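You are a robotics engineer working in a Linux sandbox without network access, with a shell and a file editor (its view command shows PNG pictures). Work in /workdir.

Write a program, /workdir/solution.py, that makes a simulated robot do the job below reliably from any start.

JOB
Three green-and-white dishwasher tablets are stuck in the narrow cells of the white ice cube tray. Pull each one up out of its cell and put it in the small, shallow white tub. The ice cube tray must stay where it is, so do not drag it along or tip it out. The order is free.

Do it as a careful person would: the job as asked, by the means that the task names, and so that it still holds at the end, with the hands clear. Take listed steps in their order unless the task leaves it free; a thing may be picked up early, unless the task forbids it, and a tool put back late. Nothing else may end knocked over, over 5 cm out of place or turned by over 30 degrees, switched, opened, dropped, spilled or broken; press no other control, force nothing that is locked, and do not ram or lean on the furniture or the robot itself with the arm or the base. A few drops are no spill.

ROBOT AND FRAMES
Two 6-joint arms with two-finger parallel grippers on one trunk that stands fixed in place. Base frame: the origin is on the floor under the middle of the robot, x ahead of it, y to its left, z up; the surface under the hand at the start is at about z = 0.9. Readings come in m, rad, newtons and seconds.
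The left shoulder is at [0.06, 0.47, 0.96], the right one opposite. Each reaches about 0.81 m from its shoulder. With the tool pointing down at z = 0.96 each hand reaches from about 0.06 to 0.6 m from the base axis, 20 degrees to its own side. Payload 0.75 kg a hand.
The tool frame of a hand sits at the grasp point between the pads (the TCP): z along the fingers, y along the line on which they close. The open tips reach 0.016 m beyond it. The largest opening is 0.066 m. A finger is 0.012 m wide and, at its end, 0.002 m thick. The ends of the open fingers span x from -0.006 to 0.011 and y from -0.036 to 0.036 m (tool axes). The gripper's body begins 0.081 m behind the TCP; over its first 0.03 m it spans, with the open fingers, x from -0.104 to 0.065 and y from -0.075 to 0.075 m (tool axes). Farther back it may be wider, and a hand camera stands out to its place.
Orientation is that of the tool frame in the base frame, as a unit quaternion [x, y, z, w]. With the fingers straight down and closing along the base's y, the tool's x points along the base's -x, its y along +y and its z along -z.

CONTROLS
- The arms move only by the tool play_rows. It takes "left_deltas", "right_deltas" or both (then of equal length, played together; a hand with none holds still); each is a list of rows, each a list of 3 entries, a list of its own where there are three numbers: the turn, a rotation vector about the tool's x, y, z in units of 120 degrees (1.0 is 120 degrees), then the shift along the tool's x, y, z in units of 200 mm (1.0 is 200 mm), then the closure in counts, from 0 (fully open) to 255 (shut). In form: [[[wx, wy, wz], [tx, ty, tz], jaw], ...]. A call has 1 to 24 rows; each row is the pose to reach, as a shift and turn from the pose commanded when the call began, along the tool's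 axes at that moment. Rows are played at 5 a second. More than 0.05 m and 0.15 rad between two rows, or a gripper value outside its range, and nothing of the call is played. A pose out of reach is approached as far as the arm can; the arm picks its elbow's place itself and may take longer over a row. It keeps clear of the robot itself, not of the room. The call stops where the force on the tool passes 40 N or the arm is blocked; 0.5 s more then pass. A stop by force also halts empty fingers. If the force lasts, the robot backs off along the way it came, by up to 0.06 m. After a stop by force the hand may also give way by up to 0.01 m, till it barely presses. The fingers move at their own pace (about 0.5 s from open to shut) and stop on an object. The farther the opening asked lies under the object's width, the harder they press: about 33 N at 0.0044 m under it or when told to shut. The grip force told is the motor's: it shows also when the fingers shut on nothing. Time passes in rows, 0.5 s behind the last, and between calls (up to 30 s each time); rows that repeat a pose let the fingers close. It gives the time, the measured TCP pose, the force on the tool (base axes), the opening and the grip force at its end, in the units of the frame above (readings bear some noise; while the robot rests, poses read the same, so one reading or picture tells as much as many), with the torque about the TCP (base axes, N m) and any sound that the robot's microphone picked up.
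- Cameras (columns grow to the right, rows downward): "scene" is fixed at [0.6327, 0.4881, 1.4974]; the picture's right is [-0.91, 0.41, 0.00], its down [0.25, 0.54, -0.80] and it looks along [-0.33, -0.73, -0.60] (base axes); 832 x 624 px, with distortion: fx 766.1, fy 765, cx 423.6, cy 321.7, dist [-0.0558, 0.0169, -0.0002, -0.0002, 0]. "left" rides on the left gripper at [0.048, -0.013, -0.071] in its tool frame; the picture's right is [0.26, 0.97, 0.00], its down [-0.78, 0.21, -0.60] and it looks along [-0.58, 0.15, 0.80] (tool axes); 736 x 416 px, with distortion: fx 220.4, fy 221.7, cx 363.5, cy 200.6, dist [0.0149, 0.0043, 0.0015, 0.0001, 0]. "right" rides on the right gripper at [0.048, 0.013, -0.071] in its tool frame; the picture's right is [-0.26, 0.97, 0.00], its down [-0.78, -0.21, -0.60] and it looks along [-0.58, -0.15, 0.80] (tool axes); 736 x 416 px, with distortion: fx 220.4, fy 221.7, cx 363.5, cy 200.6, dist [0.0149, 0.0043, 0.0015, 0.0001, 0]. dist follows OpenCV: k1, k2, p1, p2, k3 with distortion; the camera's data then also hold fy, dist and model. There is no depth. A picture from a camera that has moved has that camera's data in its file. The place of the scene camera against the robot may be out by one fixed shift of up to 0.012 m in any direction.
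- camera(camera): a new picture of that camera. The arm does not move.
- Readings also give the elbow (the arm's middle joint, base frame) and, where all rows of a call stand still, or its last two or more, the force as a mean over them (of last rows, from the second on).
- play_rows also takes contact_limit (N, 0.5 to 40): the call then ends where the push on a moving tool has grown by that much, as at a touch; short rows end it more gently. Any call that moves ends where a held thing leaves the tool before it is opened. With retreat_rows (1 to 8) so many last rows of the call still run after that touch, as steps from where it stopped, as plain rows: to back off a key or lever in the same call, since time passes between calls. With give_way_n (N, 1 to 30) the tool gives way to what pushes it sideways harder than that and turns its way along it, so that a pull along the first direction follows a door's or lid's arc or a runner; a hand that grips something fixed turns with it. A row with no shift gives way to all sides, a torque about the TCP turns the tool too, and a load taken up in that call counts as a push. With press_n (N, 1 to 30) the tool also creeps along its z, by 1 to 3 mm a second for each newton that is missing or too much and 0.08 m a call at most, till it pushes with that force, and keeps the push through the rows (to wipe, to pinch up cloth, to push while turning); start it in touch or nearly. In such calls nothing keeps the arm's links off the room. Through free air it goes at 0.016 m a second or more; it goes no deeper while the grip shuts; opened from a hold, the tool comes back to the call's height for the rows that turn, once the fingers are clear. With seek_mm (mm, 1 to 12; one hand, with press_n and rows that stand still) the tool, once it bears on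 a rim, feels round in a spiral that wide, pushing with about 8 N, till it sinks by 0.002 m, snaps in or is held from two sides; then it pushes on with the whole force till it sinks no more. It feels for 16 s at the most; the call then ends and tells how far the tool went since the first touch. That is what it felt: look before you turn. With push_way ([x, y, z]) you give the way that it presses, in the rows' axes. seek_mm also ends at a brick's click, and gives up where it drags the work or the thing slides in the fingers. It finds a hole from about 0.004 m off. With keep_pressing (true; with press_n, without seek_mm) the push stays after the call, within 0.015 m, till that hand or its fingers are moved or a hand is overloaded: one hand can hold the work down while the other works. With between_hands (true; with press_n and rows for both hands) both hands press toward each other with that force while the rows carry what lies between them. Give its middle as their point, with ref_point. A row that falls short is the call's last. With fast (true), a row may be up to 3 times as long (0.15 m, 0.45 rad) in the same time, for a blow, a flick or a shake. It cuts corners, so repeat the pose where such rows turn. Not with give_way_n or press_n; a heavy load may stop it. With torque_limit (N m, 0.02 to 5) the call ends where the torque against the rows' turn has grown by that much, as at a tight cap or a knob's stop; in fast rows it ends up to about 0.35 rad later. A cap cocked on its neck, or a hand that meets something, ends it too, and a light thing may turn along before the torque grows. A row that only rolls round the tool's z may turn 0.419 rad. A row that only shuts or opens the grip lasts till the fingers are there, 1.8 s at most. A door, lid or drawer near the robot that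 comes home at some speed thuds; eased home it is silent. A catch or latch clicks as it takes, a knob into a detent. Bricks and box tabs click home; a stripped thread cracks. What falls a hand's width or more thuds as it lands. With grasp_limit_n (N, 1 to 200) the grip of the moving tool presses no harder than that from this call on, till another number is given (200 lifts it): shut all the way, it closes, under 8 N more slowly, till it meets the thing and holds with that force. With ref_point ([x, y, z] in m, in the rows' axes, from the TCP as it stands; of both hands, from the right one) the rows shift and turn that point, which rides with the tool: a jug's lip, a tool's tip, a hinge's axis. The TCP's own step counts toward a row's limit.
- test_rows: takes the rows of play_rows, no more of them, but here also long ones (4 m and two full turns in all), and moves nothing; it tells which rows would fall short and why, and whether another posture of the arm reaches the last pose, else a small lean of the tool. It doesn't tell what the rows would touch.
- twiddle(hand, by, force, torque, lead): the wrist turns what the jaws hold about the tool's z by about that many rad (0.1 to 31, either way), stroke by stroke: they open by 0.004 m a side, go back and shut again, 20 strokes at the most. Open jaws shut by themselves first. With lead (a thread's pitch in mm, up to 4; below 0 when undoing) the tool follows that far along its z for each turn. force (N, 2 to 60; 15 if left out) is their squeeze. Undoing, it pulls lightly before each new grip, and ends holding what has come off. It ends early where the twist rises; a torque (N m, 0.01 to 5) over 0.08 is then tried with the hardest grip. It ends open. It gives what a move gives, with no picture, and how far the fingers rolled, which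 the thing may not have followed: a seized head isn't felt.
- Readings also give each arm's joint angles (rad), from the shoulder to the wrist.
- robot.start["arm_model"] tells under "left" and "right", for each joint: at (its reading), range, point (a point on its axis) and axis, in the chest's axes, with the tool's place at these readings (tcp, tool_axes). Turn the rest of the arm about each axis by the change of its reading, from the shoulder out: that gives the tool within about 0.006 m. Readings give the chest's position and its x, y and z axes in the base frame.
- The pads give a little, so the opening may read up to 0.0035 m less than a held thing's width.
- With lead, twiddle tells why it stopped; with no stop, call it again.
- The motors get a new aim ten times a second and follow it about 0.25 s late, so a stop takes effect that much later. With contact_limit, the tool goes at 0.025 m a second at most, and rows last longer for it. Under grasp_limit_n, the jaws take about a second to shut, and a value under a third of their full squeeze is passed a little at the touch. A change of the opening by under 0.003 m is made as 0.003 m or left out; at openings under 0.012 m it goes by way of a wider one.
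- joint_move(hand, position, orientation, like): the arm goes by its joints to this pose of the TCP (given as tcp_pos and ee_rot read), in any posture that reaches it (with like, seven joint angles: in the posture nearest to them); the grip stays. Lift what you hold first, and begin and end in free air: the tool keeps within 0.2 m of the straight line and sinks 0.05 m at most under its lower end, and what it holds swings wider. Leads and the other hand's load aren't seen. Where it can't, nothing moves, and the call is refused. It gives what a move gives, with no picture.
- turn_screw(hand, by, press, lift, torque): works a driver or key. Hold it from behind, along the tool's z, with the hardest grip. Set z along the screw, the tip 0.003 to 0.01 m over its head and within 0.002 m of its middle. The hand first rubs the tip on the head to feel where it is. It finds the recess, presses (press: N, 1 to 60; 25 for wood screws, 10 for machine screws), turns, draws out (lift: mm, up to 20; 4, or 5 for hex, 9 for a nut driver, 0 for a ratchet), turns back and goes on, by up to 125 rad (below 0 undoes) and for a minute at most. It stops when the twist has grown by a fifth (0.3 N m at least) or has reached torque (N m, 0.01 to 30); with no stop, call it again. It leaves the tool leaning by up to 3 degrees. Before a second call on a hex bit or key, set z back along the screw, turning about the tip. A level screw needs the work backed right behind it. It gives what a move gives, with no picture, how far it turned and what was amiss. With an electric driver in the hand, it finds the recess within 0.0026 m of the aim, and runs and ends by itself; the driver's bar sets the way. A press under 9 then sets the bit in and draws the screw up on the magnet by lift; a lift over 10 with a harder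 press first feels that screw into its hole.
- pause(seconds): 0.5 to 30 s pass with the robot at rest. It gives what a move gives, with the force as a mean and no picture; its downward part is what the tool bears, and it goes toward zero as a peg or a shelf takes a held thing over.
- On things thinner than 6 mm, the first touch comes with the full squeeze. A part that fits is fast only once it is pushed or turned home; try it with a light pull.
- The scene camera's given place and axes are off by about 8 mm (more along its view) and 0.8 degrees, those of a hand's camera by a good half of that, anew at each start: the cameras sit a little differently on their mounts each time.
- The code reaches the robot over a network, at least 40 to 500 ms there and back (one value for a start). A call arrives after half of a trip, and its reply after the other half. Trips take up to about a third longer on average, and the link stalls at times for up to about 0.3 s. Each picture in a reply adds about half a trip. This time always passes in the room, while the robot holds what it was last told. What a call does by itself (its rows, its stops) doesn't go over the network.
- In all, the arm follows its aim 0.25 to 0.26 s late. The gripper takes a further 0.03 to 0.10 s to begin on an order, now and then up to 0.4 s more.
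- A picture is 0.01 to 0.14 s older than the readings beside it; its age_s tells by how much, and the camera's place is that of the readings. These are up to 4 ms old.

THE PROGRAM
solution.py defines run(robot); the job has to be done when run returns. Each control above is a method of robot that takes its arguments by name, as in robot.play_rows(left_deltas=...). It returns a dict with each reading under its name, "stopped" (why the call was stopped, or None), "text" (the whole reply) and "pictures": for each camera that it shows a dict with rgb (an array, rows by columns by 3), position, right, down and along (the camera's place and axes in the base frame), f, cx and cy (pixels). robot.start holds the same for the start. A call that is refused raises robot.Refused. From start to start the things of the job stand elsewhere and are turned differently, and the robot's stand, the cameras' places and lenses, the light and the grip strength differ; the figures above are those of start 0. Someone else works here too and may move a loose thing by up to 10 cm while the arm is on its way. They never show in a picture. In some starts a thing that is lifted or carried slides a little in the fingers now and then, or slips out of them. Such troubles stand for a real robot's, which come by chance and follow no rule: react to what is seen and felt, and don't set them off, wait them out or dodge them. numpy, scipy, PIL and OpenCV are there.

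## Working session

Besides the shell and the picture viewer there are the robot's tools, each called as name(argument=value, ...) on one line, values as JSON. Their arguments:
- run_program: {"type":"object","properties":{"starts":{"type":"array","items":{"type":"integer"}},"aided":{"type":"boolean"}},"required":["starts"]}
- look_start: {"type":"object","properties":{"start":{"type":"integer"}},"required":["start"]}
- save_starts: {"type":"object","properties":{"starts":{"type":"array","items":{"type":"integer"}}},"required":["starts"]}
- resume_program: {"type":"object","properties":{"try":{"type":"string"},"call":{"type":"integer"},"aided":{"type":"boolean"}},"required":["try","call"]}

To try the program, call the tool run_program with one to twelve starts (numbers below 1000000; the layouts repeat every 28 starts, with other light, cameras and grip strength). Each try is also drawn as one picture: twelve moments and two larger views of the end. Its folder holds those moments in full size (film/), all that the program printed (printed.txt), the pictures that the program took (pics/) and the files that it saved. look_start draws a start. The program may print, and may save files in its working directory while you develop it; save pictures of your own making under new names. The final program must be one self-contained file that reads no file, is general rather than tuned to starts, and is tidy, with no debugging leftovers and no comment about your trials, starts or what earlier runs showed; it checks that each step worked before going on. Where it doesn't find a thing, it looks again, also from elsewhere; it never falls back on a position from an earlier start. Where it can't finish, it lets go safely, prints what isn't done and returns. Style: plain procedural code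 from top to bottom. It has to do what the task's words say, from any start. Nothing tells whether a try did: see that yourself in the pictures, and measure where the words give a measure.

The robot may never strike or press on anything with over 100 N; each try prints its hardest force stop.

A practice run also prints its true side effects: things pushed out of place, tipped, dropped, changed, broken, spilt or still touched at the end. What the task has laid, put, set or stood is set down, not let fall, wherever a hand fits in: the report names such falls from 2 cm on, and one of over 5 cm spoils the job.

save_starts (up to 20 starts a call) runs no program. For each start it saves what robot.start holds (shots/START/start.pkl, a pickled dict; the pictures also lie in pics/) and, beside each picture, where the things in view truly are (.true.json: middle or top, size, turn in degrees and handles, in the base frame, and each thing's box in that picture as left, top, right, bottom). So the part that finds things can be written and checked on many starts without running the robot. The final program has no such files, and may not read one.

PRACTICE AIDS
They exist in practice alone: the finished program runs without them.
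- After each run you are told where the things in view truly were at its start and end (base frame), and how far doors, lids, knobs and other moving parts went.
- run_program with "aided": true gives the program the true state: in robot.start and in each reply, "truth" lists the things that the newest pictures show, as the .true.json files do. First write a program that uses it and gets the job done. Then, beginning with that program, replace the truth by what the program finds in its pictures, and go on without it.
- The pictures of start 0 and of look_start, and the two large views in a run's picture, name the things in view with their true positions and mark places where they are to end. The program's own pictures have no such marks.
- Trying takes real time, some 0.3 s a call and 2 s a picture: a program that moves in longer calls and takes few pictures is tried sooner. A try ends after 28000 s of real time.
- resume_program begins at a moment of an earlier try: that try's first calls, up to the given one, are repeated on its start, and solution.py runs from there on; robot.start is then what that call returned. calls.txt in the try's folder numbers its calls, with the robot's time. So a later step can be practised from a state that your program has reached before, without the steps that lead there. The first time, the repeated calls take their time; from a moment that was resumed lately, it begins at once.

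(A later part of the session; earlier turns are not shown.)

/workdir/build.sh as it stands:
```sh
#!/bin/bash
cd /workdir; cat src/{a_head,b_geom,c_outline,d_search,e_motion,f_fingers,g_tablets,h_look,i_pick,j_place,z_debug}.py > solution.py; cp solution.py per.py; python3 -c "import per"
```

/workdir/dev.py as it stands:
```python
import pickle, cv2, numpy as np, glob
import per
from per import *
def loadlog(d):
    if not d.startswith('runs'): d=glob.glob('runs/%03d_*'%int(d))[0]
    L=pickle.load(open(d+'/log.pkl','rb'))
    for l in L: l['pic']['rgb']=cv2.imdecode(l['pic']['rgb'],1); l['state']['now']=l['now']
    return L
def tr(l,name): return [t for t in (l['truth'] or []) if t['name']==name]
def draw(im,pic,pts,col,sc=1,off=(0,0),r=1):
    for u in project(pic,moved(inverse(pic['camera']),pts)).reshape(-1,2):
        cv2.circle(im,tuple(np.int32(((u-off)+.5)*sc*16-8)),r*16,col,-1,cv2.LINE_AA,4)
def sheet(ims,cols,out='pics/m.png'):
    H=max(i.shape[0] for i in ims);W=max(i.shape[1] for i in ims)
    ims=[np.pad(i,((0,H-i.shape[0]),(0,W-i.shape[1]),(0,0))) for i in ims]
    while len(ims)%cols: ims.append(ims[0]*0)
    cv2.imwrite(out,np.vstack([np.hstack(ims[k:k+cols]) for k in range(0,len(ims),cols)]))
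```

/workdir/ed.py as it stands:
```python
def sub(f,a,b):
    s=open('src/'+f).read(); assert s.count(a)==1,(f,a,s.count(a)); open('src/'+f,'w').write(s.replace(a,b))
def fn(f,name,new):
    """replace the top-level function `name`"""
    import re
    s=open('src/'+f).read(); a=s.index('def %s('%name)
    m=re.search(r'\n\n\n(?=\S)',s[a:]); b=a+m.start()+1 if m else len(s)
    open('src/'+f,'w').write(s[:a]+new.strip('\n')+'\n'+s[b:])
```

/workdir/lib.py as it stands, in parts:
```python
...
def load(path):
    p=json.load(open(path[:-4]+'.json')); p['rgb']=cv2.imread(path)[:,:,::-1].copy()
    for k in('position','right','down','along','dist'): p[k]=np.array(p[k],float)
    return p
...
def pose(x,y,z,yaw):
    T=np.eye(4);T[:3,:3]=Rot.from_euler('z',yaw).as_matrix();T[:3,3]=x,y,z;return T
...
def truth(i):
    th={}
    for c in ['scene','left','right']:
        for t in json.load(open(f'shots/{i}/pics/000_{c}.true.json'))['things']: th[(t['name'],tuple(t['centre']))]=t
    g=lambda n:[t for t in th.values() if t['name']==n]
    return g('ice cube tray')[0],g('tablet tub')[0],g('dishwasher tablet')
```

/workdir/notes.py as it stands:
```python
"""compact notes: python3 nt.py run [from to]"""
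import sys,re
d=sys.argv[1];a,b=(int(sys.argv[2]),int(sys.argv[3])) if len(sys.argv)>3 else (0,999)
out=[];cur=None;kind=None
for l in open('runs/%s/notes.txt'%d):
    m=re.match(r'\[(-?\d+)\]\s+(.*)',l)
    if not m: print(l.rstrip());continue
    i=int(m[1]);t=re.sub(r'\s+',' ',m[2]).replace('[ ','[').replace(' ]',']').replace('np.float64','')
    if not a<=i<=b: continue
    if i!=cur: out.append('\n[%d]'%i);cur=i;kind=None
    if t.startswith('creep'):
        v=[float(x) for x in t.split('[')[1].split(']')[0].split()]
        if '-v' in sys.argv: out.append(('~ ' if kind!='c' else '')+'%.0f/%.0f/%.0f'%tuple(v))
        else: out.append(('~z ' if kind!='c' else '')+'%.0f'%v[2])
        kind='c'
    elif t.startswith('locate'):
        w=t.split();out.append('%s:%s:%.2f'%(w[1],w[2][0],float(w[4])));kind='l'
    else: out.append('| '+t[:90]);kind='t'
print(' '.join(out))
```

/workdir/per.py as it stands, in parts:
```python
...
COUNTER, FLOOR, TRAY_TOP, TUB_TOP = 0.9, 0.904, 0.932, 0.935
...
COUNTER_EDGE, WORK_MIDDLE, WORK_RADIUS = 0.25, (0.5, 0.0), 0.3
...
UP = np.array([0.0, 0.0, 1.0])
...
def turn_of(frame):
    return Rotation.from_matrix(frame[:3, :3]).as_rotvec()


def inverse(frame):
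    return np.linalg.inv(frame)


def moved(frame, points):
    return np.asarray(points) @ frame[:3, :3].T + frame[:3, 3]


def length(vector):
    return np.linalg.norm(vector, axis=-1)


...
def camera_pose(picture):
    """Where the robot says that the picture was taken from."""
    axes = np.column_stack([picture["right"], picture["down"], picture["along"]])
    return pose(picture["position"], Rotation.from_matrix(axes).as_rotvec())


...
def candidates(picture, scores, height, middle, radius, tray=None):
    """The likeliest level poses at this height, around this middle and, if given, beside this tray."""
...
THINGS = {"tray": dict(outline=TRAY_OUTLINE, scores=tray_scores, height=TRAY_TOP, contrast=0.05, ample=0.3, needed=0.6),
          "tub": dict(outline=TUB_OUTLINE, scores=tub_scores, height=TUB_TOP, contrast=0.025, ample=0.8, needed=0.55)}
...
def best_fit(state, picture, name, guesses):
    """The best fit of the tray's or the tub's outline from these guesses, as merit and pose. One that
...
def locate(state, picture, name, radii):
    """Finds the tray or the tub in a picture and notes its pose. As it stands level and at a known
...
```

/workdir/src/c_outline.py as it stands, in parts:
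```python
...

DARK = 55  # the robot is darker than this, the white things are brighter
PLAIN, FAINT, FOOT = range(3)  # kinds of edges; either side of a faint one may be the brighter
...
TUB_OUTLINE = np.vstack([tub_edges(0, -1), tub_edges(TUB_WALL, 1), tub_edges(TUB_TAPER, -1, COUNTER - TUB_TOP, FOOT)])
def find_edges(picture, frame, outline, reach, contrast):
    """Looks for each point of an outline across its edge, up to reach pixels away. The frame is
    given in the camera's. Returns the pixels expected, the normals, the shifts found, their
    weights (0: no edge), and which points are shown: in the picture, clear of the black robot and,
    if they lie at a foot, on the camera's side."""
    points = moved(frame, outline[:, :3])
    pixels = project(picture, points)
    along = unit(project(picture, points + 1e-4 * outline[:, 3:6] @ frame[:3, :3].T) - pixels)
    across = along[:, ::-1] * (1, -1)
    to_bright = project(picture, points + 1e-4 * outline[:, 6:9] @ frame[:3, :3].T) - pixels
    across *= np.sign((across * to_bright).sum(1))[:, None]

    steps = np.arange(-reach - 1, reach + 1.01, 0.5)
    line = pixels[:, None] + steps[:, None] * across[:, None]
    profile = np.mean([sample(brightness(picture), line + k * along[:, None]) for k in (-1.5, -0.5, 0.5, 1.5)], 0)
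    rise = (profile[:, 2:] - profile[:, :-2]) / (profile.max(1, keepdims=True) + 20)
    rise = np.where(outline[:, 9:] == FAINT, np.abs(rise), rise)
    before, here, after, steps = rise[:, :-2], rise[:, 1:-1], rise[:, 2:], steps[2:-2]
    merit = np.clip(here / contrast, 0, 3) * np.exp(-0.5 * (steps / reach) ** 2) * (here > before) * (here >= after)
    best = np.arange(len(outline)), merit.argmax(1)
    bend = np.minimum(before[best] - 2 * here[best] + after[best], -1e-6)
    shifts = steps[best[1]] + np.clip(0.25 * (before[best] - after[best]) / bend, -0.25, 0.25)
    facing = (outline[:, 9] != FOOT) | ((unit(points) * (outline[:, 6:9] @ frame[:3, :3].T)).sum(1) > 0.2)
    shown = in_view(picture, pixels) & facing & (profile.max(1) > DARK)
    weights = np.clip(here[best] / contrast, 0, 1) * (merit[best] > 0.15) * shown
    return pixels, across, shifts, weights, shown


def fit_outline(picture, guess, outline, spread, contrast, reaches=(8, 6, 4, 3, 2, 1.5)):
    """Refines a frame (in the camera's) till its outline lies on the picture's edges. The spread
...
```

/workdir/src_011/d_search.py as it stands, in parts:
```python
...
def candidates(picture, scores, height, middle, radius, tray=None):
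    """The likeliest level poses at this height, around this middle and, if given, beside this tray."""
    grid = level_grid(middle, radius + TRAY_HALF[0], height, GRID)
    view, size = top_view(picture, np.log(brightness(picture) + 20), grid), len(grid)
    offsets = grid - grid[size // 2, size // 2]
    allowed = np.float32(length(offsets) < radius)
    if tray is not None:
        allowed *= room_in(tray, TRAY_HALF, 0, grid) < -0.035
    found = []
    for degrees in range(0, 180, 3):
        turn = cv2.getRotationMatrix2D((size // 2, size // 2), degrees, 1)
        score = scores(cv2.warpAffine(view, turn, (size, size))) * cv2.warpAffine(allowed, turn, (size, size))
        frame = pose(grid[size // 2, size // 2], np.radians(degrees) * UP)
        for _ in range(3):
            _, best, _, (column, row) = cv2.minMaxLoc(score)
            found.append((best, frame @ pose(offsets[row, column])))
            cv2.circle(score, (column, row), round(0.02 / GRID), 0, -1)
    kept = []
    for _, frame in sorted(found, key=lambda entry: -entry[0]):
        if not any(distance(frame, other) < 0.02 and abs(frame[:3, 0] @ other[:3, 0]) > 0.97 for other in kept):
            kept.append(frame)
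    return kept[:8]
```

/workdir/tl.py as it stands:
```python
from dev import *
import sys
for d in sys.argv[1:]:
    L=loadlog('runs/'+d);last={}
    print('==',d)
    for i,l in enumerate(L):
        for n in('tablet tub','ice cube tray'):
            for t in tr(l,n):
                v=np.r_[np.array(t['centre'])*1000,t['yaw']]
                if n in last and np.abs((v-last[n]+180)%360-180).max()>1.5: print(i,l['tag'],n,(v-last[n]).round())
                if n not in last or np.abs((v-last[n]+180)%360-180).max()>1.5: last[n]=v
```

```bash
cd /workdir && python3 - <<'E'
from dev import *
import lib
ims=[]
for i in (138,23):
    S=pickle.load(open(f'shots/{i}/start.pkl','rb'));pic=dict(S['pictures']['scene'],source='scene');pic['camera']=camera_pose(pic)
    st=dict(put=[],let_go=[],in_tub=[],counted=0,seen_by={},scene_shift=pose())
    seen=[locate(st,pic,n,(WORK_RADIUS,)) for n in THINGS]
    im=pic['rgb'][...,::-1].copy()
    for n in THINGS:
        if n in st: draw(im,pic,moved(st[n],THINGS[n]['outline'][::3,:3]),(0,0,255))
    print(i,st['tray'][:3,3]*1000,lib.truth(i)[0]['centre'],st['scene_shift'][:3,3]*1000,np.degrees(turn_of(st['scene_shift'])))
    ims.append(im)
sheet(ims,2)
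E
```

```text
138 [351.8  10.6 932. ] [0.333, 0.011, 0.916] [-11.5  14.9   0.6] [0.9 0.7 0. ]
23 [376.  -17.5 932. ] [0.371, 0.007, 0.916] [  4.4  12.1 -16.1] [ 0.7 -0.3  0. ]
```

View /workdir/pics/m.png

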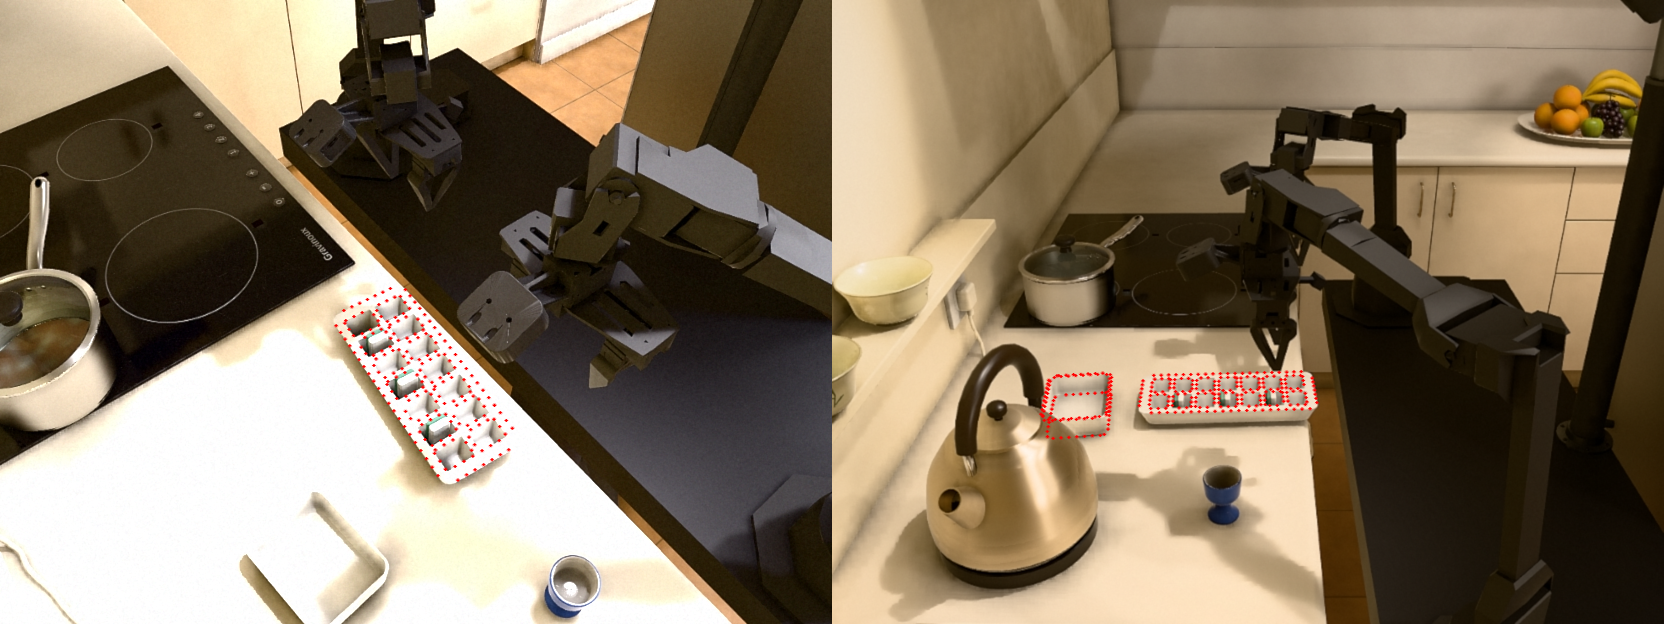

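```bash
cd /workdir && python3 - <<'E'
from ed import *
sub('c_outline.py','(profile.max(1) > DARK)','(profile.max(1) > DARK) & (profile.min(1) < WASHED_OUT)')
sub('c_outline.py','DARK = 55  # the robot is darker than this, the white things are brighter','DARK, WASHED_OUT = 55, 242  # the robot is darker than the first; above the second no edge shows')
sub('c_outline.py','''in the picture, clear of the black robot and,
    if they lie at a foot, on the camera's side."""''','''in the picture, clear of the black robot,
    not washed out and, if they lie at a foot, on the camera's side."""''')
E
./build.sh; OMP_NUM_THREADS=1 python3 first.py -v | awk '{print}' | sort -k2.7,2.10 | head -12
```

```text
[ 0. 60. 64. 69. 76.]
138 m0.85/0.00 MISSED [True, False]
 23 m0.97/0.56 tray 25 tub-tray 0 a0/0 tabs [3. 3. 5.] BAD
100 m0.97/0.59 tray 19 tub-tray 2 a-0/-0 tabs [2. 2. 1.] 
118 m0.95/0.59 tray 18 tub-tray 2 a0/-0 tabs [1. 1. 0.] 
  0 m0.91/0.63 tray 1 tub-tray 4 a0/0 tabs [1. 1. 1.] 
  1 m0.98/0.64 tray 10 tub-tray 2 a1/0 tabs [1. 2. 1.] 
  3 m0.82/0.64 tray 5 tub-tray 4 a1/1 tabs [2. 2. 2.] 
 10 m0.92/0.68 tray 19 tub-tray 1 a0/-0 tabs [2. 2. 2.] 
 12 m1.01/0.69 tray 10 tub-tray 2 a1/1 tabs [0. 1. 2.] 
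 15 m0.94/0.66 tray 21 tub-tray 2 a-0/-0 tabs [2. 2. 2.] 
102 m0.94/0.61 tray 6 tub-tray 2 a-0/0 tabs [2. 2. 2.] 
```

```bash
cd /workdir && python3 - <<'E'
from dev import *
import lib
ims=[]
for i in (138,):
    S=pickle.load(open(f'shots/{i}/start.pkl','rb'));pic=dict(S['pictures']['scene'],source='scene');pic['camera']=camera_pose(pic)
    st=dict(put=[],let_go=[],in_tub=[],counted=0,seen_by={},scene_shift=pose())
    locate(st,pic,'tray',(WORK_RADIUS,))
    tray,tub,_=lib.truth(i)
    T=pose(np.r_[np.array(tub['centre'][:2])+st['tray'][:2,3]-tray['centre'][:2],TUB_TOP],np.radians(tub['yaw'])*UP)
    print(tub, best_fit(st,pic,'tub',[T])[0], fit_outline(pic,inverse(pic['camera'])@T,TUB_OUTLINE,(0.002, 0.002, 1, 1, 1, 0.0004),.025)[1:])
    for c in candidates(pic,tub_scores,TUB_TOP,WORK_MIDDLE,WORK_RADIUS,st['tray']): print(c[:2,3]*1000,best_fit(st,pic,'tub',[c])[0])
    sheet([S['pictures'][c]['rgb'][...,::-1] for c in('left','right')],2)
E
```

```text
{'name': 'tablet tub', 'centre': [0.552, 0.118, 0.917], 'size': [0.125, 0.1, 0.035], 'yaw': 96.0, 'tilt': 0, 'foot_top_z': [0.9, 0.935]} 0.4277122740009417 (np.float64(0.5657894736842105), np.float64(0.48717948717948717))
[220.4 -14.7] 0
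[219.4 -34.7] 0
[220.  14.] 0
[ 390. -256.] 0
[ 468. -270.] 0
[220.6 -94.8] 0
[212. -24.] 0
[ 360. -260.] 0
```

View /workdir/pics/m.png

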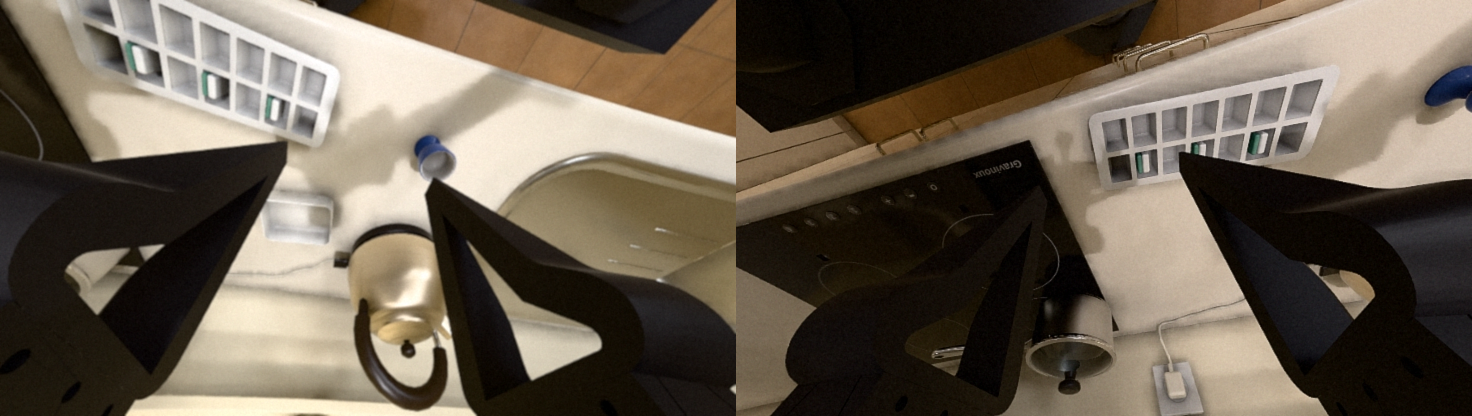

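```bash
cd /workdir && python3 - <<'E'
from ed import *
sub('d_search.py','''    allowed = np.float32(length(offsets) < radius)
''','''    bright = cv2.blur(np.float32(view > np.log(DARK + 20)), (40, 40)) > 0.2
    allowed = np.float32((length(offsets) < radius) & (grid[..., 0] > COUNTER_EDGE) & bright)
''')
E
./build.sh; OMP_NUM_THREADS=1 python3 first.py
```

```text
 23 m0.97/0.56 tray 25 tub-tray 0 a0/0 tabs [3. 3. 5.] BAD
131 m0.90/0.70 tray 26 tub-tray 1 a-0/-1 tabs [0. 0. 1.] BAD
138 m0.85/0.43 MISSED [True, False]
[43. 60. 64. 69. 76.]
```

run_program(starts=[17,138,22,23,24,25,26,27], aided=true)

```text
start 17: the program ran to its end; ended at 236 s after 235 calls; force stops 0; side effects: none; picture: runs/015_start17/film.png
truly, at the start (base frame, m): dishwasher tablet middle [0.402, -0.136, 0.922], turned 54.0 degrees; tablet tub middle [0.583, 0.047, 0.917], turned 106.0 degrees; dishwasher tablet middle [0.415, -0.067, 0.922], turned 53.0 degrees; dishwasher tablet middle [0.428, 0.003, 0.922], turned 51.0 degrees; ice cube tray middle [0.398, -0.058, 0.916], turned 80.0 degrees; egg cup middle [0.37, 0.3, 0.931], turned -90.0 degrees; hob power key middle [0.304, -0.37, 0.906], slid to -0.0 (shut 0.0, open 0.002); hob minus key middle [0.304, -0.41, 0.906], slid to -0.0 (shut 0.0, open 0.002); hob plus key middle [0.304, -0.45, 0.906], slid to -0.0 (shut 0.0, open 0.002); kettle lid middle [0.628, 0.334, 1.078], turned -104.0 degrees; kettle switch middle [0.64, 0.216, 0.938], turned to -0.0 degrees (shut 0.0, open 14.0); kettle middle [0.631, 0.344, 1.039], turned -104.0 degrees; hob one zone key middle [0.304, -0.51, 0.906], slid to -0.0 (shut 0.0, open 0.002)
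truly, at the end (base frame, m): dishwasher tablet middle [0.559, 0.041, 0.917], turned -133.0 degrees; tablet tub middle [0.583, 0.047, 0.917], turned 106.0 degrees; dishwasher tablet middle [0.568, 0.013, 0.917], turned -134.0 degrees; dishwasher tablet middle [0.591, 0.073, 0.922], turned 67.0 degrees; ice cube tray middle [0.4, -0.047, 0.916], turned 80.0 degrees; hob power key middle [0.304, -0.37, 0.906], slid to -0.0 (shut 0.0, open 0.002); egg cup middle [0.37, 0.3, 0.931], turned -90.0 degrees; cream dishwasher programme dial middle [0.257, 0.355, 0.739], turned to 90.0 degrees (shut 0.0, open 135.0)
truly, parts that move: hob power key slides from 0 (shut) to 2 (open) mm: -0 at the start, -0 to -0 on the way, -0 at the end; hob minus key slides from 0 (shut) to 2 (open) mm: -0 at the start, -0 to -0 on the way, -0 at the end; hob plus key slides from 0 (shut) to 2 (open) mm: -0 at the start, -0 to -0 on the way, -0 at the end; kettle switch turns from 0 (shut) to 14 (open) degrees: -0 at the start, -0 to -0 on the way, -0 at the end; hob one zone key slides from 0 (shut) to 2 (open) mm: -0 at the start, -0 to -0 on the way, -0 at the end; hob two zone key slides from 0 (shut) to 2 (open) mm: -0 at the start, -0 to -0 on the way, -0 at the end; cream dishwasher programme dial turns from 0 (shut) to 135 (open) degrees: 90 at the start, 90 to 90 on the way, 90 at the end; top narrow drawer slides from 0 (shut) to 400 (open) mm: 0 at the start, 0 to 0 on the way, 0 at the end
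All three tablets are in the tub.
pics 47 attempts 4 stops 0 cpu 32

start 138: the program ran to its end; ended at 252 s after 219 calls; force stops 0; side effects: none; picture: runs/015_start138/film.png
truly, at the start (base frame, m): dishwasher tablet middle [0.342, -0.066, 0.922], turned 58.0 degrees; tablet tub middle [0.552, 0.118, 0.917], turned 96.0 degrees; dishwasher tablet middle [0.35, 0.004, 0.922], turned 58.0 degrees; dishwasher tablet middle [0.358, 0.074, 0.922], turned 55.0 degrees; ice cube tray middle [0.333, 0.011, 0.916], turned 84.0 degrees; egg cup middle [0.37, 0.3, 0.931], turned -90.0 degrees; hob power key middle [0.304, -0.37, 0.906], slid to -0.0 (shut 0.0, open 0.002); kettle lid middle [0.628, 0.334, 1.078], turned -104.0 degrees; hob minus key middle [0.304, -0.41, 0.906], slid to -0.0 (shut 0.0, open 0.002); kettle middle [0.63, 0.344, 1.039], turned -104.0 degrees; kettle switch middle [0.64, 0.216, 0.938], turned to -0.0 degrees (shut 0.0, open 14.0); hob plus key middle [0.304, -0.45, 0.906], slid to -0.0 (shut 0.0, open 0.002); kettle base middle [0.628, 0.334, 0.911], turned -104.0 degrees
truly, at the end (base frame, m): dishwasher tablet middle [0.542, 0.13, 0.922], turned 57.0 degrees; tablet tub middle [0.552, 0.118, 0.917], turned 96.0 degrees; dishwasher tablet middle [0.565, 0.144, 0.922], turned 57.0 degrees; dishwasher tablet middle [0.547, 0.089, 0.922], turned 56.0 degrees; ice cube tray middle [0.332, 0.016, 0.916], turned 84.0 degrees; hob power key middle [0.304, -0.37, 0.906], slid to -0.0 (shut 0.0, open 0.002); egg cup middle [0.37, 0.3, 0.931], turned -90.0 degrees; hob minus key middle [0.304, -0.41, 0.906], slid to -0.0 (shut 0.0, open 0.002); hob plus key middle [0.304, -0.45, 0.906], slid to -0.0 (shut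 0.0, open 0.002); hob one zone key middle [0.304, -0.51, 0.906], slid to -0.0 (shut 0.0, open 0.002); cream dishwasher programme dial middle [0.257, 0.355, 0.739], turned to 90.0 degrees (shut 0.0, open 135.0); hob two zone key middle [0.304, -0.55, 0.906], slid to -0.0 (shut 0.0, open 0.002)
truly, parts that move: hob power key slides from 0 (shut) to 2 (open) mm: -0 at the start, -0 to -0 on the way, -0 at the end; hob minus key slides from 0 (shut) to 2 (open) mm: -0 at the start, -0 to -0 on the way, -0 at the end; kettle switch turns from 0 (shut) to 14 (open) degrees: -0 at the start, -0 to -0 on the way, -0 at the end; hob plus key slides from 0 (shut) to 2 (open) mm: -0 at the start, -0 to -0 on the way, -0 at the end; hob one zone key slides from 0 (shut) to 2 (open) mm: -0 at the start, -0 to -0 on the way, -0 at the end; hob two zone key slides from 0 (shut) to 2 (open) mm: -0 at the start, -0 to -0 on the way, -0 at the end; cream dishwasher programme dial turns from 0 (shut) to 135 (open) degrees: 90 at the start, 90 to 90 on the way, 90 at the end; top narrow drawer slides from 0 (shut) to 400 (open) mm: 0 at the start, 0 to 0 on the way, 0 at the end
All three tablets are in the tub.
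pics 40 attempts 3 stops 0 cpu 27

start 22: the program ran to its end; ended at 209 s after 222 calls; force stops 0; side effects: none; picture: runs/015_start22/film.png
truly, at the start (base frame, m): dishwasher tablet middle [0.364, -0.122, 0.922], turned 45.0 degrees; tablet tub middle [0.549, -0.022, 0.917], turned 13.0 degrees; dishwasher tablet middle [0.387, -0.056, 0.922], turned 45.0 degrees; dishwasher tablet middle [0.411, 0.011, 0.922], turned 42.0 degrees; ice cube tray middle [0.372, -0.045, 0.916], turned 71.0 degrees; egg cup middle [0.37, 0.2, 0.931], turned -90.0 degrees; hob power key middle [0.304, -0.47, 0.906], slid to -0.0 (shut 0.0, open 0.002); hob minus key middle [0.304, -0.51, 0.906], slid to -0.0 (shut 0.0, open 0.002); kettle lid middle [0.628, 0.234, 1.078], turned -104.0 degrees; kettle middle [0.631, 0.244, 1.039], turned -104.0 degrees; kettle switch middle [0.64, 0.116, 0.938], turned to -0.0 degrees (shut 0.0, open 14.0); hob plus key middle [0.304, -0.55, 0.906], slid to -0.0 (shut 0.0, open 0.002); cream dishwasher programme dial middle [0.257, 0.255, 0.739], turned to 90.0 degrees (shut 0.0, open 135.0); top narrow drawer middle [0.487, -0.084, 0.739], slid to 0.0 (shut 0.0, open 0.4); saucepan lid middle [0.685, -0.385, 1.021], turned -115.0 degrees; kettle base middle [0.628, 0.234, 0.911], turned -104.0 degrees
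truly, at the end (base frame, m): dishwasher tablet middle [0.578, -0.021, 0.922], turned 132.0 degrees; tablet tub middle [0.549, -0.022, 0.917], turned 13.0 degrees; dishwasher tablet middle [0.531, 0.002, 0.922], turned 131.0 degrees; dishwasher tablet middle [0.542, -0.048, 0.922], turned 55.0 degrees; ice cube tray middle [0.373, -0.04, 0.916], turned 71.0 degrees; egg cup middle [0.37, 0.2, 0.931], turned -90.0 degrees; hob power key middle [0.304, -0.47, 0.906], slid to -0.0 (shut 0.0, open 0.002); hob minus key middle [0.304, -0.51, 0.906], slid to -0.0 (shut 0.0, open 0.002); cream dishwasher programme dial middle [0.257, 0.255, 0.739], turned to 90.0 degrees (shut 0.0, open 135.0); hob plus key middle [0.304, -0.55, 0.906], slid to -0.0 (shut 0.0, open 0.002)
truly, parts that move: hob power key slides from 0 (shut) to 2 (open) mm: -0 at the start, -0 to -0 on the way, -0 at the end; hob minus key slides from 0 (shut) to 2 (open) mm: -0 at the start, -0 to -0 on the way, -0 at the end; kettle switch turns from 0 (shut) to 14 (open) degrees: -0 at the start, -0 to -0 on the way, -0 at the end; hob plus key slides from 0 (shut) to 2 (open) mm: -0 at the start, -0 to -0 on the way, -0 at the end; cream dishwasher programme dial turns from 0 (shut) to 135 (open) degrees: 90 at the start, 90 to 90 on the way, 90 at the end; top narrow drawer slides from 0 (shut) to 400 (open) mm: 0 at the start, 0 to 0 on the way, 0 at the end; second narrow drawer slides from 0 (shut) to 400 (open) mm: 0 at the start, 0 to 0 on the way, 0 at the end
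All three tablets are in the tub.
pics 39 attempts 3 stops 0 cpu 22

start 23: the program ran to its end; ended at 250 s after 212 calls; force stops 0; side effects: stored ice tray was pushed out of place; stored ice tray was to be left alone; picture: runs/015_start23/film.png
truly, at the start (base frame, m): dishwasher tablet middle [0.445, 0.029, 0.922], turned 163.0 degrees; tablet tub middle [0.603, 0.023, 0.917], turned -84.0 degrees; dishwasher tablet middle [0.375, 0.025, 0.922], turned 168.0 degrees; dishwasher tablet middle [0.305, 0.022, 0.922], turned 163.0 degrees; ice cube tray middle [0.371, 0.007, 0.916], turned -178.0 degrees; egg cup middle [0.37, 0.25, 0.931], turned -90.0 degrees; kettle lid middle [0.628, 0.284, 1.078], turned -104.0 degrees; kettle middle [0.63, 0.294, 1.039], turned -104.0 degrees; hob power key middle [0.304, -0.42, 0.906], slid to -0.0 (shut 0.0, open 0.002); kettle switch middle [0.64, 0.166, 0.938], turned to -0.0 degrees (shut 0.0, open 14.0); kettle base middle [0.628, 0.284, 0.911], turned -104.0 degrees; cream dishwasher programme dial middle [0.257, 0.305, 0.739], turned to 90.0 degrees (shut 0.0, open 135.0); hob minus key middle [0.304, -0.46, 0.906], slid to -0.0 (shut 0.0, open 0.002); hob plus key middle [0.304, -0.5, 0.906], slid to -0.0 (shut 0.0, open 0.002); top narrow drawer middle [0.487, -0.034, 0.739], slid to 0.0 (shut 0.0, open 0.4)
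truly, at the end (base frame, m): dishwasher tablet middle [0.609, 0.03, 0.922], turned -148.0 degrees; tablet tub middle [0.627, 0.02, 0.917], turned -90.0 degrees; dishwasher tablet middle [0.627, 0.007, 0.922], turned 132.0 degrees; dishwasher tablet middle [0.621, 0.06, 0.917], turned 145.0 degrees; ice cube tray middle [0.44, -0.001, 0.916], turned 179.0 degrees; egg cup middle [0.37, 0.25, 0.931], turned -90.0 degrees; hob power key middle [0.304, -0.42, 0.906], slid to -0.0 (shut 0.0, open 0.002); hob minus key middle [0.304, -0.46, 0.906], slid to -0.0 (shut 0.0, open 0.002); hob plus key middle [0.304, -0.5, 0.906], slid to -0.0 (shut 0.0, open 0.002); cream dishwasher programme dial middle [0.257, 0.305, 0.739], turned to 90.0 degrees (shut 0.0, open 135.0); hob one zone key middle [0.304, -0.56, 0.906], slid to -0.0 (shut 0.0, open 0.002)
truly, parts that move: hob power key slides from 0 (shut) to 2 (open) mm: -0 at the start, -0 to -0 on the way, -0 at the end; kettle switch turns from 0 (shut) to 14 (open) degrees: -0 at the start, -0 to -0 on the way, -0 at the end; cream dishwasher programme dial turns from 0 (shut) to 135 (open) degrees: 90 at the start, 90 to 90 on the way, 90 at the end; hob minus key slides from 0 (shut) to 2 (open) mm: -0 at the start, -0 to -0 on the way, -0 at the end; hob plus key slides from 0 (shut) to 2 (open) mm: -0 at the start, -0 to -0 on the way, -0 at the end; top narrow drawer slides from 0 (shut) to 400 (open) mm: 0 at the start, 0 to 0 on the way, 0 at the end; hob one zone key slides from 0 (shut) to 2 (open) mm: -0 at the start, -0 to -0 on the way, -0 at the end; second narrow drawer slides from 0 (shut) to 400 (open) mm: 0 at the start, 0 to 0 on the way, 0 at the end
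All three tablets are in the tub.
pics 41 attempts 3 stops 0 cpu 24

start 24: the program ran to its end; ended at 183 s after 199 calls; force stops 0; side effects: none; picture: runs/015_start24/film.png
truly, at the start (base frame, m): dishwasher tablet middle [0.357, -0.147, 0.922], turned 41.0 degrees; tablet tub middle [0.563, -0.048, 0.917], turned 156.0 degrees; dishwasher tablet middle [0.384, -0.082, 0.922], turned 41.0 degrees; dishwasher tablet middle [0.412, -0.017, 0.922], turned 38.0 degrees; ice cube tray middle [0.37, -0.07, 0.916], turned 68.0 degrees; egg cup middle [0.37, 0.25, 0.931], turned -90.0 degrees; hob power key middle [0.304, -0.42, 0.906], slid to -0.0 (shut 0.0, open 0.002); hob minus key middle [0.304, -0.46, 0.906], slid to -0.0 (shut 0.0, open 0.002); hob plus key middle [0.304, -0.5, 0.906], slid to -0.0 (shut 0.0, open 0.002); kettle lid middle [0.628, 0.284, 1.078], turned -104.0 degrees; kettle switch middle [0.64, 0.166, 0.938], turned to -0.0 degrees (shut 0.0, open 14.0); saucepan lid middle [0.685, -0.335, 1.021], turned -115.0 degrees; kettle middle [0.631, 0.294, 1.039], turned -104.0 degrees; saucepan middle [0.65, -0.41, 0.955], turned -115.0 degrees; hob one zone key middle [0.304, -0.56, 0.906], slid to -0.0 (shut 0.0, open 0.002); top narrow drawer middle [0.487, -0.034, 0.739], slid to 0.0 (shut 0.0, open 0.4)
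truly, at the end (base frame, m): dishwasher tablet middle [0.592, -0.061, 0.922], turned 123.0 degrees; tablet tub middle [0.563, -0.048, 0.917], turned 156.0 degrees; dishwasher tablet middle [0.547, -0.019, 0.922], turned 124.0 degrees; dishwasher tablet middle [0.555, -0.054, 0.922], turned 44.0 degrees; ice cube tray middle [0.369, -0.07, 0.916], turned 68.0 degrees; egg cup middle [0.37, 0.25, 0.931], turned -90.0 degrees; hob power key middle [0.304, -0.42, 0.906], slid to -0.0 (shut 0.0, open 0.002); hob minus key middle [0.304, -0.46, 0.906], slid to -0.0 (shut 0.0, open 0.002); hob plus key middle [0.304, -0.5, 0.906], slid to -0.0 (shut 0.0, open 0.002); cream dishwasher programme dial middle [0.257, 0.305, 0.739], turned to 90.0 degrees (shut 0.0, open 135.0); hob one zone key middle [0.304, -0.56, 0.906], slid to -0.0 (shut 0.0, open 0.002)
truly, parts that move: hob power key slides from 0 (shut) to 2 (open) mm: -0 at the start, -0 to -0 on the way, -0 at the end; hob minus key slides from 0 (shut) to 2 (open) mm: -0 at the start, -0 to -0 on the way, -0 at the end; hob plus key slides from 0 (shut) to 2 (open) mm: -0 at the start, -0 to -0 on the way, -0 at the end; kettle switch turns from 0 (shut) to 14 (open) degrees: -0 at the start, -0 to -0 on the way, -0 at the end; hob one zone key slides from 0 (shut) to 2 (open) mm: -0 at the start, -0 to -0 on the way, -0 at the end; top narrow drawer slides from 0 (shut) to 400 (open) mm: 0 at the start, 0 to 0 on the way, 0 at the end; cream dishwasher programme dial turns from 0 (shut) to 135 (open) degrees: 90 at the start, 90 to 90 on the way, 90 at the end; second narrow drawer slides from 0 (shut) to 400 (open) mm: 0 at the start, 0 to 0 on the way, 0 at the end
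All three tablets are in the tub.
pics 37 attempts 3 stops 0 cpu 18

start 25: the program ran to its end; ended at 1001 s after 781 calls; force stops 0; side effects: none; picture: runs/015_start25/film.png
truly, at the start (base frame, m): dishwasher tablet middle [0.404, 0.015, 0.922], turned -153.0 degrees; tablet tub middle [0.582, -0.023, 0.917], turned -1.0 degrees; dishwasher tablet middle [0.362, -0.041, 0.922], turned -153.0 degrees; dishwasher tablet middle [0.319, -0.098, 0.922], turned -156.0 degrees; ice cube tray middle [0.373, -0.056, 0.916], turned -127.0 degrees; egg cup middle [0.37, 0.25, 0.931], turned -90.0 degrees; hob power key middle [0.304, -0.42, 0.906], slid to -0.0 (shut 0.0, open 0.002); hob minus key middle [0.304, -0.46, 0.906], slid to -0.0 (shut 0.0, open 0.002); hob plus key middle [0.304, -0.5, 0.906], slid to -0.0 (shut 0.0, open 0.002); kettle lid middle [0.628, 0.284, 1.078], turned -104.0 degrees; kettle switch middle [0.64, 0.166, 0.938], turned to -0.0 degrees (shut 0.0, open 14.0); hob one zone key middle [0.304, -0.56, 0.906], slid to -0.0 (shut 0.0, open 0.002); kettle middle [0.63, 0.294, 1.039], turned -104.0 degrees; saucepan lid middle [0.685, -0.335, 1.021], turned -115.0 degrees; cream dishwasher programme dial middle [0.257, 0.305, 0.739], turned to 90.0 degrees (shut 0.0, open 135.0); hob two zone key middle [0.304, -0.6, 0.906], slid to -0.0 (shut 0.0, open 0.002)
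truly, at the end (base frame, m): dishwasher tablet middle [0.401, 0.012, 0.922], turned -153.0 degrees; tablet tub middle [0.582, -0.023, 0.917], turned -1.0 degrees; dishwasher tablet middle [0.405, -0.18, 0.918], turned 135.0 degrees; dishwasher tablet middle [0.598, -0.049, 0.917], turned -140.0 degrees; ice cube tray middle [0.369, -0.061, 0.916], turned -126.0 degrees; egg cup middle [0.37, 0.25, 0.931], turned -90.0 degrees; hob power key middle [0.304, -0.42, 0.906], slid to -0.0 (shut 0.0, open 0.002); hob minus key middle [0.304, -0.46, 0.906], slid to -0.0 (shut 0.0, open 0.002); hob plus key middle [0.304, -0.5, 0.906], slid to -0.0 (shut 0.0, open 0.002); cream dishwasher programme dial middle [0.257, 0.305, 0.739], turned to 90.0 degrees (shut 0.0, open 135.0); hob one zone key middle [0.304, -0.56, 0.906], slid to -0.0 (shut 0.0, open 0.002)
truly, parts that move: hob power key slides from 0 (shut) to 2 (open) mm: -0 at the start, -0 to -0 on the way, -0 at the end; hob minus key slides from 0 (shut) to 2 (open) mm: -0 at the start, -0 to -0 on the way, -0 at the end; hob plus key slides from 0 (shut) to 2 (open) mm: -0 at the start, -0 to -0 on the way, -0 at the end; kettle switch turns from 0 (shut) to 14 (open) degrees: -0 at the start, -0 to -0 on the way, -0 at the end; hob one zone key slides from 0 (shut) to 2 (open) mm: -0 at the start, -0 to -0 on the way, -0 at the end; cream dishwasher programme dial turns from 0 (shut) to 135 (open) degrees: 90 at the start, 90 to 90 on the way, 90 at the end; hob two zone key slides from 0 (shut) to 2 (open) mm: -0 at the start, -0 to -0 on the way, -0 at the end; top narrow drawer slides from 0 (shut) to 400 (open) mm: 0 at the start, 0 to 0 on the way, 0 at the end
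Not done: 1 of 3 tablets are seen in the tub, 2 outside it.
pics 175 attempts 9 stops 0 cpu 89

start 26: the program ran to its end; ended at 210 s after 226 calls; force stops 0; side effects: none; picture: runs/015_start26/film.png
truly, at the start (base frame, m): dishwasher tablet middle [0.342, -0.066, 0.922], turned 58.0 degrees; tablet tub middle [0.552, 0.118, 0.917], turned 96.0 degrees; dishwasher tablet middle [0.35, 0.003, 0.922], turned 58.0 degrees; dishwasher tablet middle [0.358, 0.074, 0.922], turned 55.0 degrees; ice cube tray middle [0.333, 0.011, 0.916], turned 84.0 degrees; egg cup middle [0.37, 0.3, 0.931], turned -90.0 degrees; hob power key middle [0.304, -0.37, 0.906], slid to -0.0 (shut 0.0, open 0.002); hob minus key middle [0.304, -0.41, 0.906], slid to -0.0 (shut 0.0, open 0.002); hob plus key middle [0.304, -0.45, 0.906], slid to -0.0 (shut 0.0, open 0.002); kettle lid middle [0.628, 0.334, 1.078], turned -104.0 degrees; kettle switch middle [0.64, 0.216, 0.938], turned to -0.0 degrees (shut 0.0, open 14.0); kettle middle [0.631, 0.344, 1.039], turned -104.0 degrees
truly, at the end (base frame, m): dishwasher tablet middle [0.534, 0.131, 0.922], turned 58.0 degrees; tablet tub middle [0.552, 0.118, 0.917], turned 96.0 degrees; dishwasher tablet middle [0.544, 0.085, 0.922], turned 57.0 degrees; dishwasher tablet middle [0.57, 0.141, 0.922], turned 58.0 degrees; ice cube tray middle [0.332, 0.016, 0.916], turned 84.0 degrees; hob power key middle [0.304, -0.37, 0.906], slid to -0.0 (shut 0.0, open 0.002); egg cup middle [0.37, 0.3, 0.931], turned -90.0 degrees; hob minus key middle [0.304, -0.41, 0.906], slid to -0.0 (shut 0.0, open 0.002); cream dishwasher programme dial middle [0.257, 0.355, 0.739], turned to 90.0 degrees (shut 0.0,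 open 135.0)
truly, parts that move: hob power key slides from 0 (shut) to 2 (open) mm: -0 at the start, -0 to -0 on the way, -0 at the end; hob minus key slides from 0 (shut) to 2 (open) mm: -0 at the start, -0 to -0 on the way, -0 at the end; hob plus key slides from 0 (shut) to 2 (open) mm: -0 at the start, -0 to -0 on the way, -0 at the end; kettle switch turns from 0 (shut) to 14 (open) degrees: -0 at the start, -0 to -0 on the way, -0 at the end; hob one zone key slides from 0 (shut) to 2 (open) mm: -0 at the start, -0 to -0 on the way, -0 at the end; hob two zone key slides from 0 (shut) to 2 (open) mm: -0 at the start, -0 to -0 on the way, -0 at the end; cream dishwasher programme dial turns from 0 (shut) to 135 (open) degrees: 90 at the start, 90 to 90 on the way, 90 at the end; top narrow drawer slides from 0 (shut) to 400 (open) mm: 0 at the start, 0 to 0 on the way, 0 at the end
All three tablets are in the tub.
pics 38 attempts 3 stops 0 cpu 21

start 27: the program ran to its end; ended at 269 s after 214 calls; force stops 0; side effects: none; picture: runs/015_start27/film.png
truly, at the start (base frame, m): dishwasher tablet middle [0.33, 0.083, 0.922], turned -120.0 degrees; tablet tub middle [0.526, -0.047, 0.917], turned -84.0 degrees; dishwasher tablet middle [0.326, 0.013, 0.922], turned -120.0 degrees; dishwasher tablet middle [0.321, -0.058, 0.922], turned -123.0 degrees; ice cube tray middle [0.343, 0.006, 0.916], turned -93.0 degrees; egg cup middle [0.37, 0.25, 0.931], turned -90.0 degrees; hob power key middle [0.304, -0.42, 0.906], slid to -0.0 (shut 0.0, open 0.002); kettle lid middle [0.628, 0.284, 1.078], turned -104.0 degrees; kettle switch middle [0.64, 0.166, 0.938], turned to -0.0 degrees (shut 0.0, open 14.0); hob minus key middle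 [0.304, -0.46, 0.906], slid to -0.0 (shut 0.0, open 0.002); kettle middle [0.631, 0.294, 1.039], turned -104.0 degrees; cream dishwasher programme dial middle [0.257, 0.305, 0.739], turned to 90.0 degrees (shut 0.0, open 135.0); top narrow drawer middle [0.487, -0.034, 0.739], slid to 0.0 (shut 0.0, open 0.4); hob plus key middle [0.304, -0.5, 0.906], slid to -0.0 (shut 0.0, open 0.002)
truly, at the end (base frame, m): dishwasher tablet middle [0.547, -0.033, 0.922], turned -171.0 degrees; tablet tub middle [0.526, -0.047, 0.917], turned -84.0 degrees; dishwasher tablet middle [0.546, -0.07, 0.922], turned -31.0 degrees; dishwasher tablet middle [0.515, -0.008, 0.923], turned 134.0 degrees; ice cube tray middle [0.343, 0.006, 0.916], turned -93.0 degrees; egg cup middle [0.37, 0.25, 0.931], turned -90.0 degrees; hob power key middle [0.304, -0.42, 0.906], slid to -0.0 (shut 0.0, open 0.002); hob minus key middle [0.304, -0.46, 0.906], slid to -0.0 (shut 0.0, open 0.002); hob plus key middle [0.304, -0.5, 0.906], slid to -0.0 (shut 0.0, open 0.002); cream dishwasher programme dial middle [0.257, 0.305, 0.739], turned to 90.0 degrees (shut 0.0, open 135.0); hob one zone key middle [0.304, -0.56, 0.906], slid to -0.0 (shut 0.0, open 0.002)
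truly, parts that move: hob power key slides from 0 (shut) to 2 (open) mm: -0 at the start, -0 to -0 on the way, -0 at the end; kettle switch turns from 0 (shut) to 14 (open) degrees: -0 at the start, -0 to -0 on the way, -0 at the end; hob minus key slides from 0 (shut) to 2 (open) mm: -0 at the start, -0 to -0 on the way, -0 at the end; cream dishwasher programme dial turns from 0 (shut) to 135 (open) degrees: 90 at the start, 90 to 90 on the way, 90 at the end; top narrow drawer slides from 0 (shut) to 400 (open) mm: 0 at the start, 0 to 0 on the way, 0 at the end; hob plus key slides from 0 (shut) to 2 (open) mm: -0 at the start, -0 to -0 on the way, -0 at the end; hob one zone key slides from 0 (shut) to 2 (open) mm: -0 at the start, -0 to -0 on the way, -0 at the end; second narrow drawer slides from 0 (shut) to 400 (open) mm: 0 at the start, 0 to 0 on the way, 0 at the end
All three tablets are in the tub.
pics 38 attempts 3 stops 0 cpu 20
```

```bash
cd /workdir && python3 tl.py 015_start{17,138,22,23,24,25,26,27}; python3 notes.py 015_start23 0 20| cut -c1-230; python3 notes.py 015_start25 0 45 | cut -c1-200
```

```text
== 015_start17
6 pull_out ice cube tray [0. 3. 0. 0.]
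19 pull_out ice cube tray [1. 2. 0. 0.]
31 survey ice cube tray [0. 5. 0. 0.]
== 015_start138
32 pull_out ice cube tray [-1.  5.  0.  0.]
== 015_start22
31 pull_out ice cube tray [1. 5. 0. 0.]
== 015_start23
6 sight_tablet ice cube tray [-1. -2.  0.  1.]
8 sight_tub tablet tub [23. -3.  0. -6.]
8 sight_tub ice cube tray [ 71.  -6.   0. 356.]
== 015_start24
== 015_start25
6 pull_out ice cube tray [-2. -3.  0.  1.]
55 pull_out ice cube tray [-2. -2.  0.  0.]
== 015_start26
6 pull_out ice cube tray [-1.  4.  0.  0.]
== 015_start27

[0] tray:s:0.99 tub:s:0.57 | survey scene [True, True] 3 0 | attempt 0 right [380.1 3. 922.] [(0.84), (0.85), (0.62), (0.72), (0.62), (0.72)] | mount right 0.963 
[2] tray:r:0.96 | close 0 [-25.1 -4.8 64.] 5.87 0.015 
[3] tray:r:1.05 | close 1 [-2.9 -4.2 32.3] 0.572 0.015 ~z -0 20 18 13 11 9 4 1 1 
[4] tray:r:1.04 | close 2 [1.8 0.5 13.2] 0.785 0.015 ~z 13 10 3 3 4 2 -2 
[5] tray:r:0.99 | close 3 [0.4 -1.3 -2.] 0.577 0.015 ~z -2 -2 -2 0 
[6] tray:r:0.99 | close 4 [-0.6 -1.3 1.4] 1.18 0.015 | shut 0.0141 15.9 ~z -16 -16 -10 -7 -7 -5 -3 4 
[7] | lift [-1. 1.6 19.5] 1.01 [0.2 0.3 0.8] ~z -16 -12 -10 -6 -4 0 
[8] tub:s:0.41 tub:s:0.49 tub:s:0.49 
[9] tub:r:0.38 tub:r:0.56 tub:r:0.56 | release 48 [7. 13.4 698.6 11.6] 
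[10] tub:s:0.62 tub:s:0.62 tub:s:0.62 
[11] tub:r:0.69 tub:r:0.69 tub:r:0.69 | line [-8.7 -7.7 45.3] 1.71 ~z 13 13 12 4 5 7 2 -0 32 32 26 22 22 16 9 9 6 4 -1 
[12] tub:s:0.55 tub:s:0.55 tub:s:0.55 | still None ~z -12 -13 -7 -5 -5 -1 2 
[13] tub:r:0.90 | counted 1 1 
[14] tray:s:0.80 tray:s:0.97 tub:s:0.66 tub:s:0.66 | survey scene [True, True] 2 1 | attempt 1 left [376.5 26. 922.] [(1.47), (1.14), (0.93), (0.72)] | mount left 0.926 
[16] tray:l:1.02 | close 0 [-13.8 7. 66.1] 3.29 0.015 
[17] tray:l:0.95 | close 1 [-0.4 3.6 14.5] 1.95 0.015 ~z -0 1 0 0 
[18] tray:l:0.96 | close 2 [0.1 -1.3 13.8] 2.38 0.015 ~z 14 13 8 6 3 2 -2 
[19] tray:l:0.93 | close 3 [0.6 0.6 -1.8] 2.23 0.015 ~z -2 -2 -2 -1 
[20] tray:l:0.92 | close 4 [-1.4 -0.9 -0.6] 2.8 0.015 | shut 0.0143 15.7 ~z -16 -14 -8 -7 -3 1

[0] tray:s:0.95 tub:s:0.89 | survey scene [True, True] 3 0 | attempt 0 right [346.1 -37.2 922.] [(0.69), 0.6, 0.5, 0.6, 0.5, (0.72)] | mount right 0.852 
[2] tray:r:0.95 | close 0 [2.8 14.3 68.7] 6.15 0.015 
[3] tray:r:0.93 | close 1 [-1.7 -3.6 36.7] 0.598 0.015 ~z -0 23 17 16 9 8 3 1 -2 
[4] tray:r:0.88 | close 2 [-0.1 0.2 13.] 1.24 0.015 ~z 13 11 6 6 4 2 -1 
[5] tray:r:0.90 | close 3 [0.3 -0.1 -1.1] 0.995 0.015 | shut 0.0143 15.4 ~z -16 -16 -15 -14 -10 -7 -7 -3 0 
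[6] | lift [-1.5 0.4 16.2] 0.525 [-0.4 -0.6 -0.6] ~z -16 -15 -10 -5 -3 0 
[7] tub:s:0.94 
[8] tub:r:0.22 tub:r:0.50 tub:r:0.50 
[9] tub:s:1.01 
[10] tub:r:0.32 tub:r:0.70 tub:r:0.70 | release 36 [7. 12.5 662.8 11.] 
[11] tub:s:0.28 tub:s:0.63 tub:s:0.63 
[12] tub:r:0.28 tub:r:0.54 tub:r:0.55 | line [0.4 -11.6 44.] 0.638 ~z 12 12 9 9 4 -1 31 28 26 20 20 19 13 10 7 6 2 -3 
[13] tub:s:0.29 tub:s:0.73 tub:s:0.74 | still [-20.6 -31.8 0.1] 
[14] tub:s:0.29 tub:s:0.77 tub:s:0.77 
[15] tub:r:0.26 tub:r:0.49 tub:r:0.49 
[16] tub:s:1.01 
[17] tub:r:0.21 tub:r:0.73 tub:r:0.73 | release 39 [7. 12.2 33.2 10.8] 
[18] tub:s:0.32 tub:s:0.79 tub:s:0.79 
[19] tub:r:0.00 tub:r:0.43 tub:r:0.43 
[20] tub:s:0.95 
[21] tub:r:0.22 tub:r:0.49 tub:r:0.49 
[22] tub:s:1.00 
[23] tub:r:0.25 tub:r:0.69 tub:r:0.69 | release 39 [7. 12.2 33.2 10.8] 
[24] tub:s:0.33 tub:s:0.77 tub:s:0.77 
[25] tub:r:0.00 tub:r:0.42 tub:r:0.42 
[26] tub:s:0.96 
[27] tub:r:0.25 tub:r:0.46 tub:r:0.46 
[28] tub:s:1.00 
[29] tub:r:0.27 tub:r:0.75 tub:r:0.75 | release 39 [7. 12.2 33.2 10.8] 
[30] tub:s:0.30 tub:s:0.78 tub:s:0.78 
[31] tub:r:0.00 tub:r:0.43 tub:r:0.43 
[32] tub:s:0.96 
[33] tub:r:0.24 tub:r:0.47 tub:r:0.47 
[34] tub:s:1.00 
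[35] tub:r:0.27 tub:r:0.75 tub:r:0.75 | release 39 [7. 12.2 33.1 10.8] 
[36] tub:s:0.29 tub:s:0.75 tub:s:0.75 
[37] tub:r:0.00 tub:r:0.46 tub:r:0.46 
[38] tub:s:0.94 
[39] tub:r:0.23 tub:r:0.47 tub:r:0.47 
[40] tub:s:0.99 
[41] tub:r:0.26 tub:r:0.67 tub:r:0.67 | release 39 [7. 13.7 30.6 10.8] 
[42] tub:s:0.28 tub:s:0.77 tub:s:0.77 
[43] tub:r:0.00 tub:r:0.44 tub:r:0.44 
[44] tub:s:0.94 
[45] tub:r:0.25 tub:r:0.48 tub:r:0.48
```

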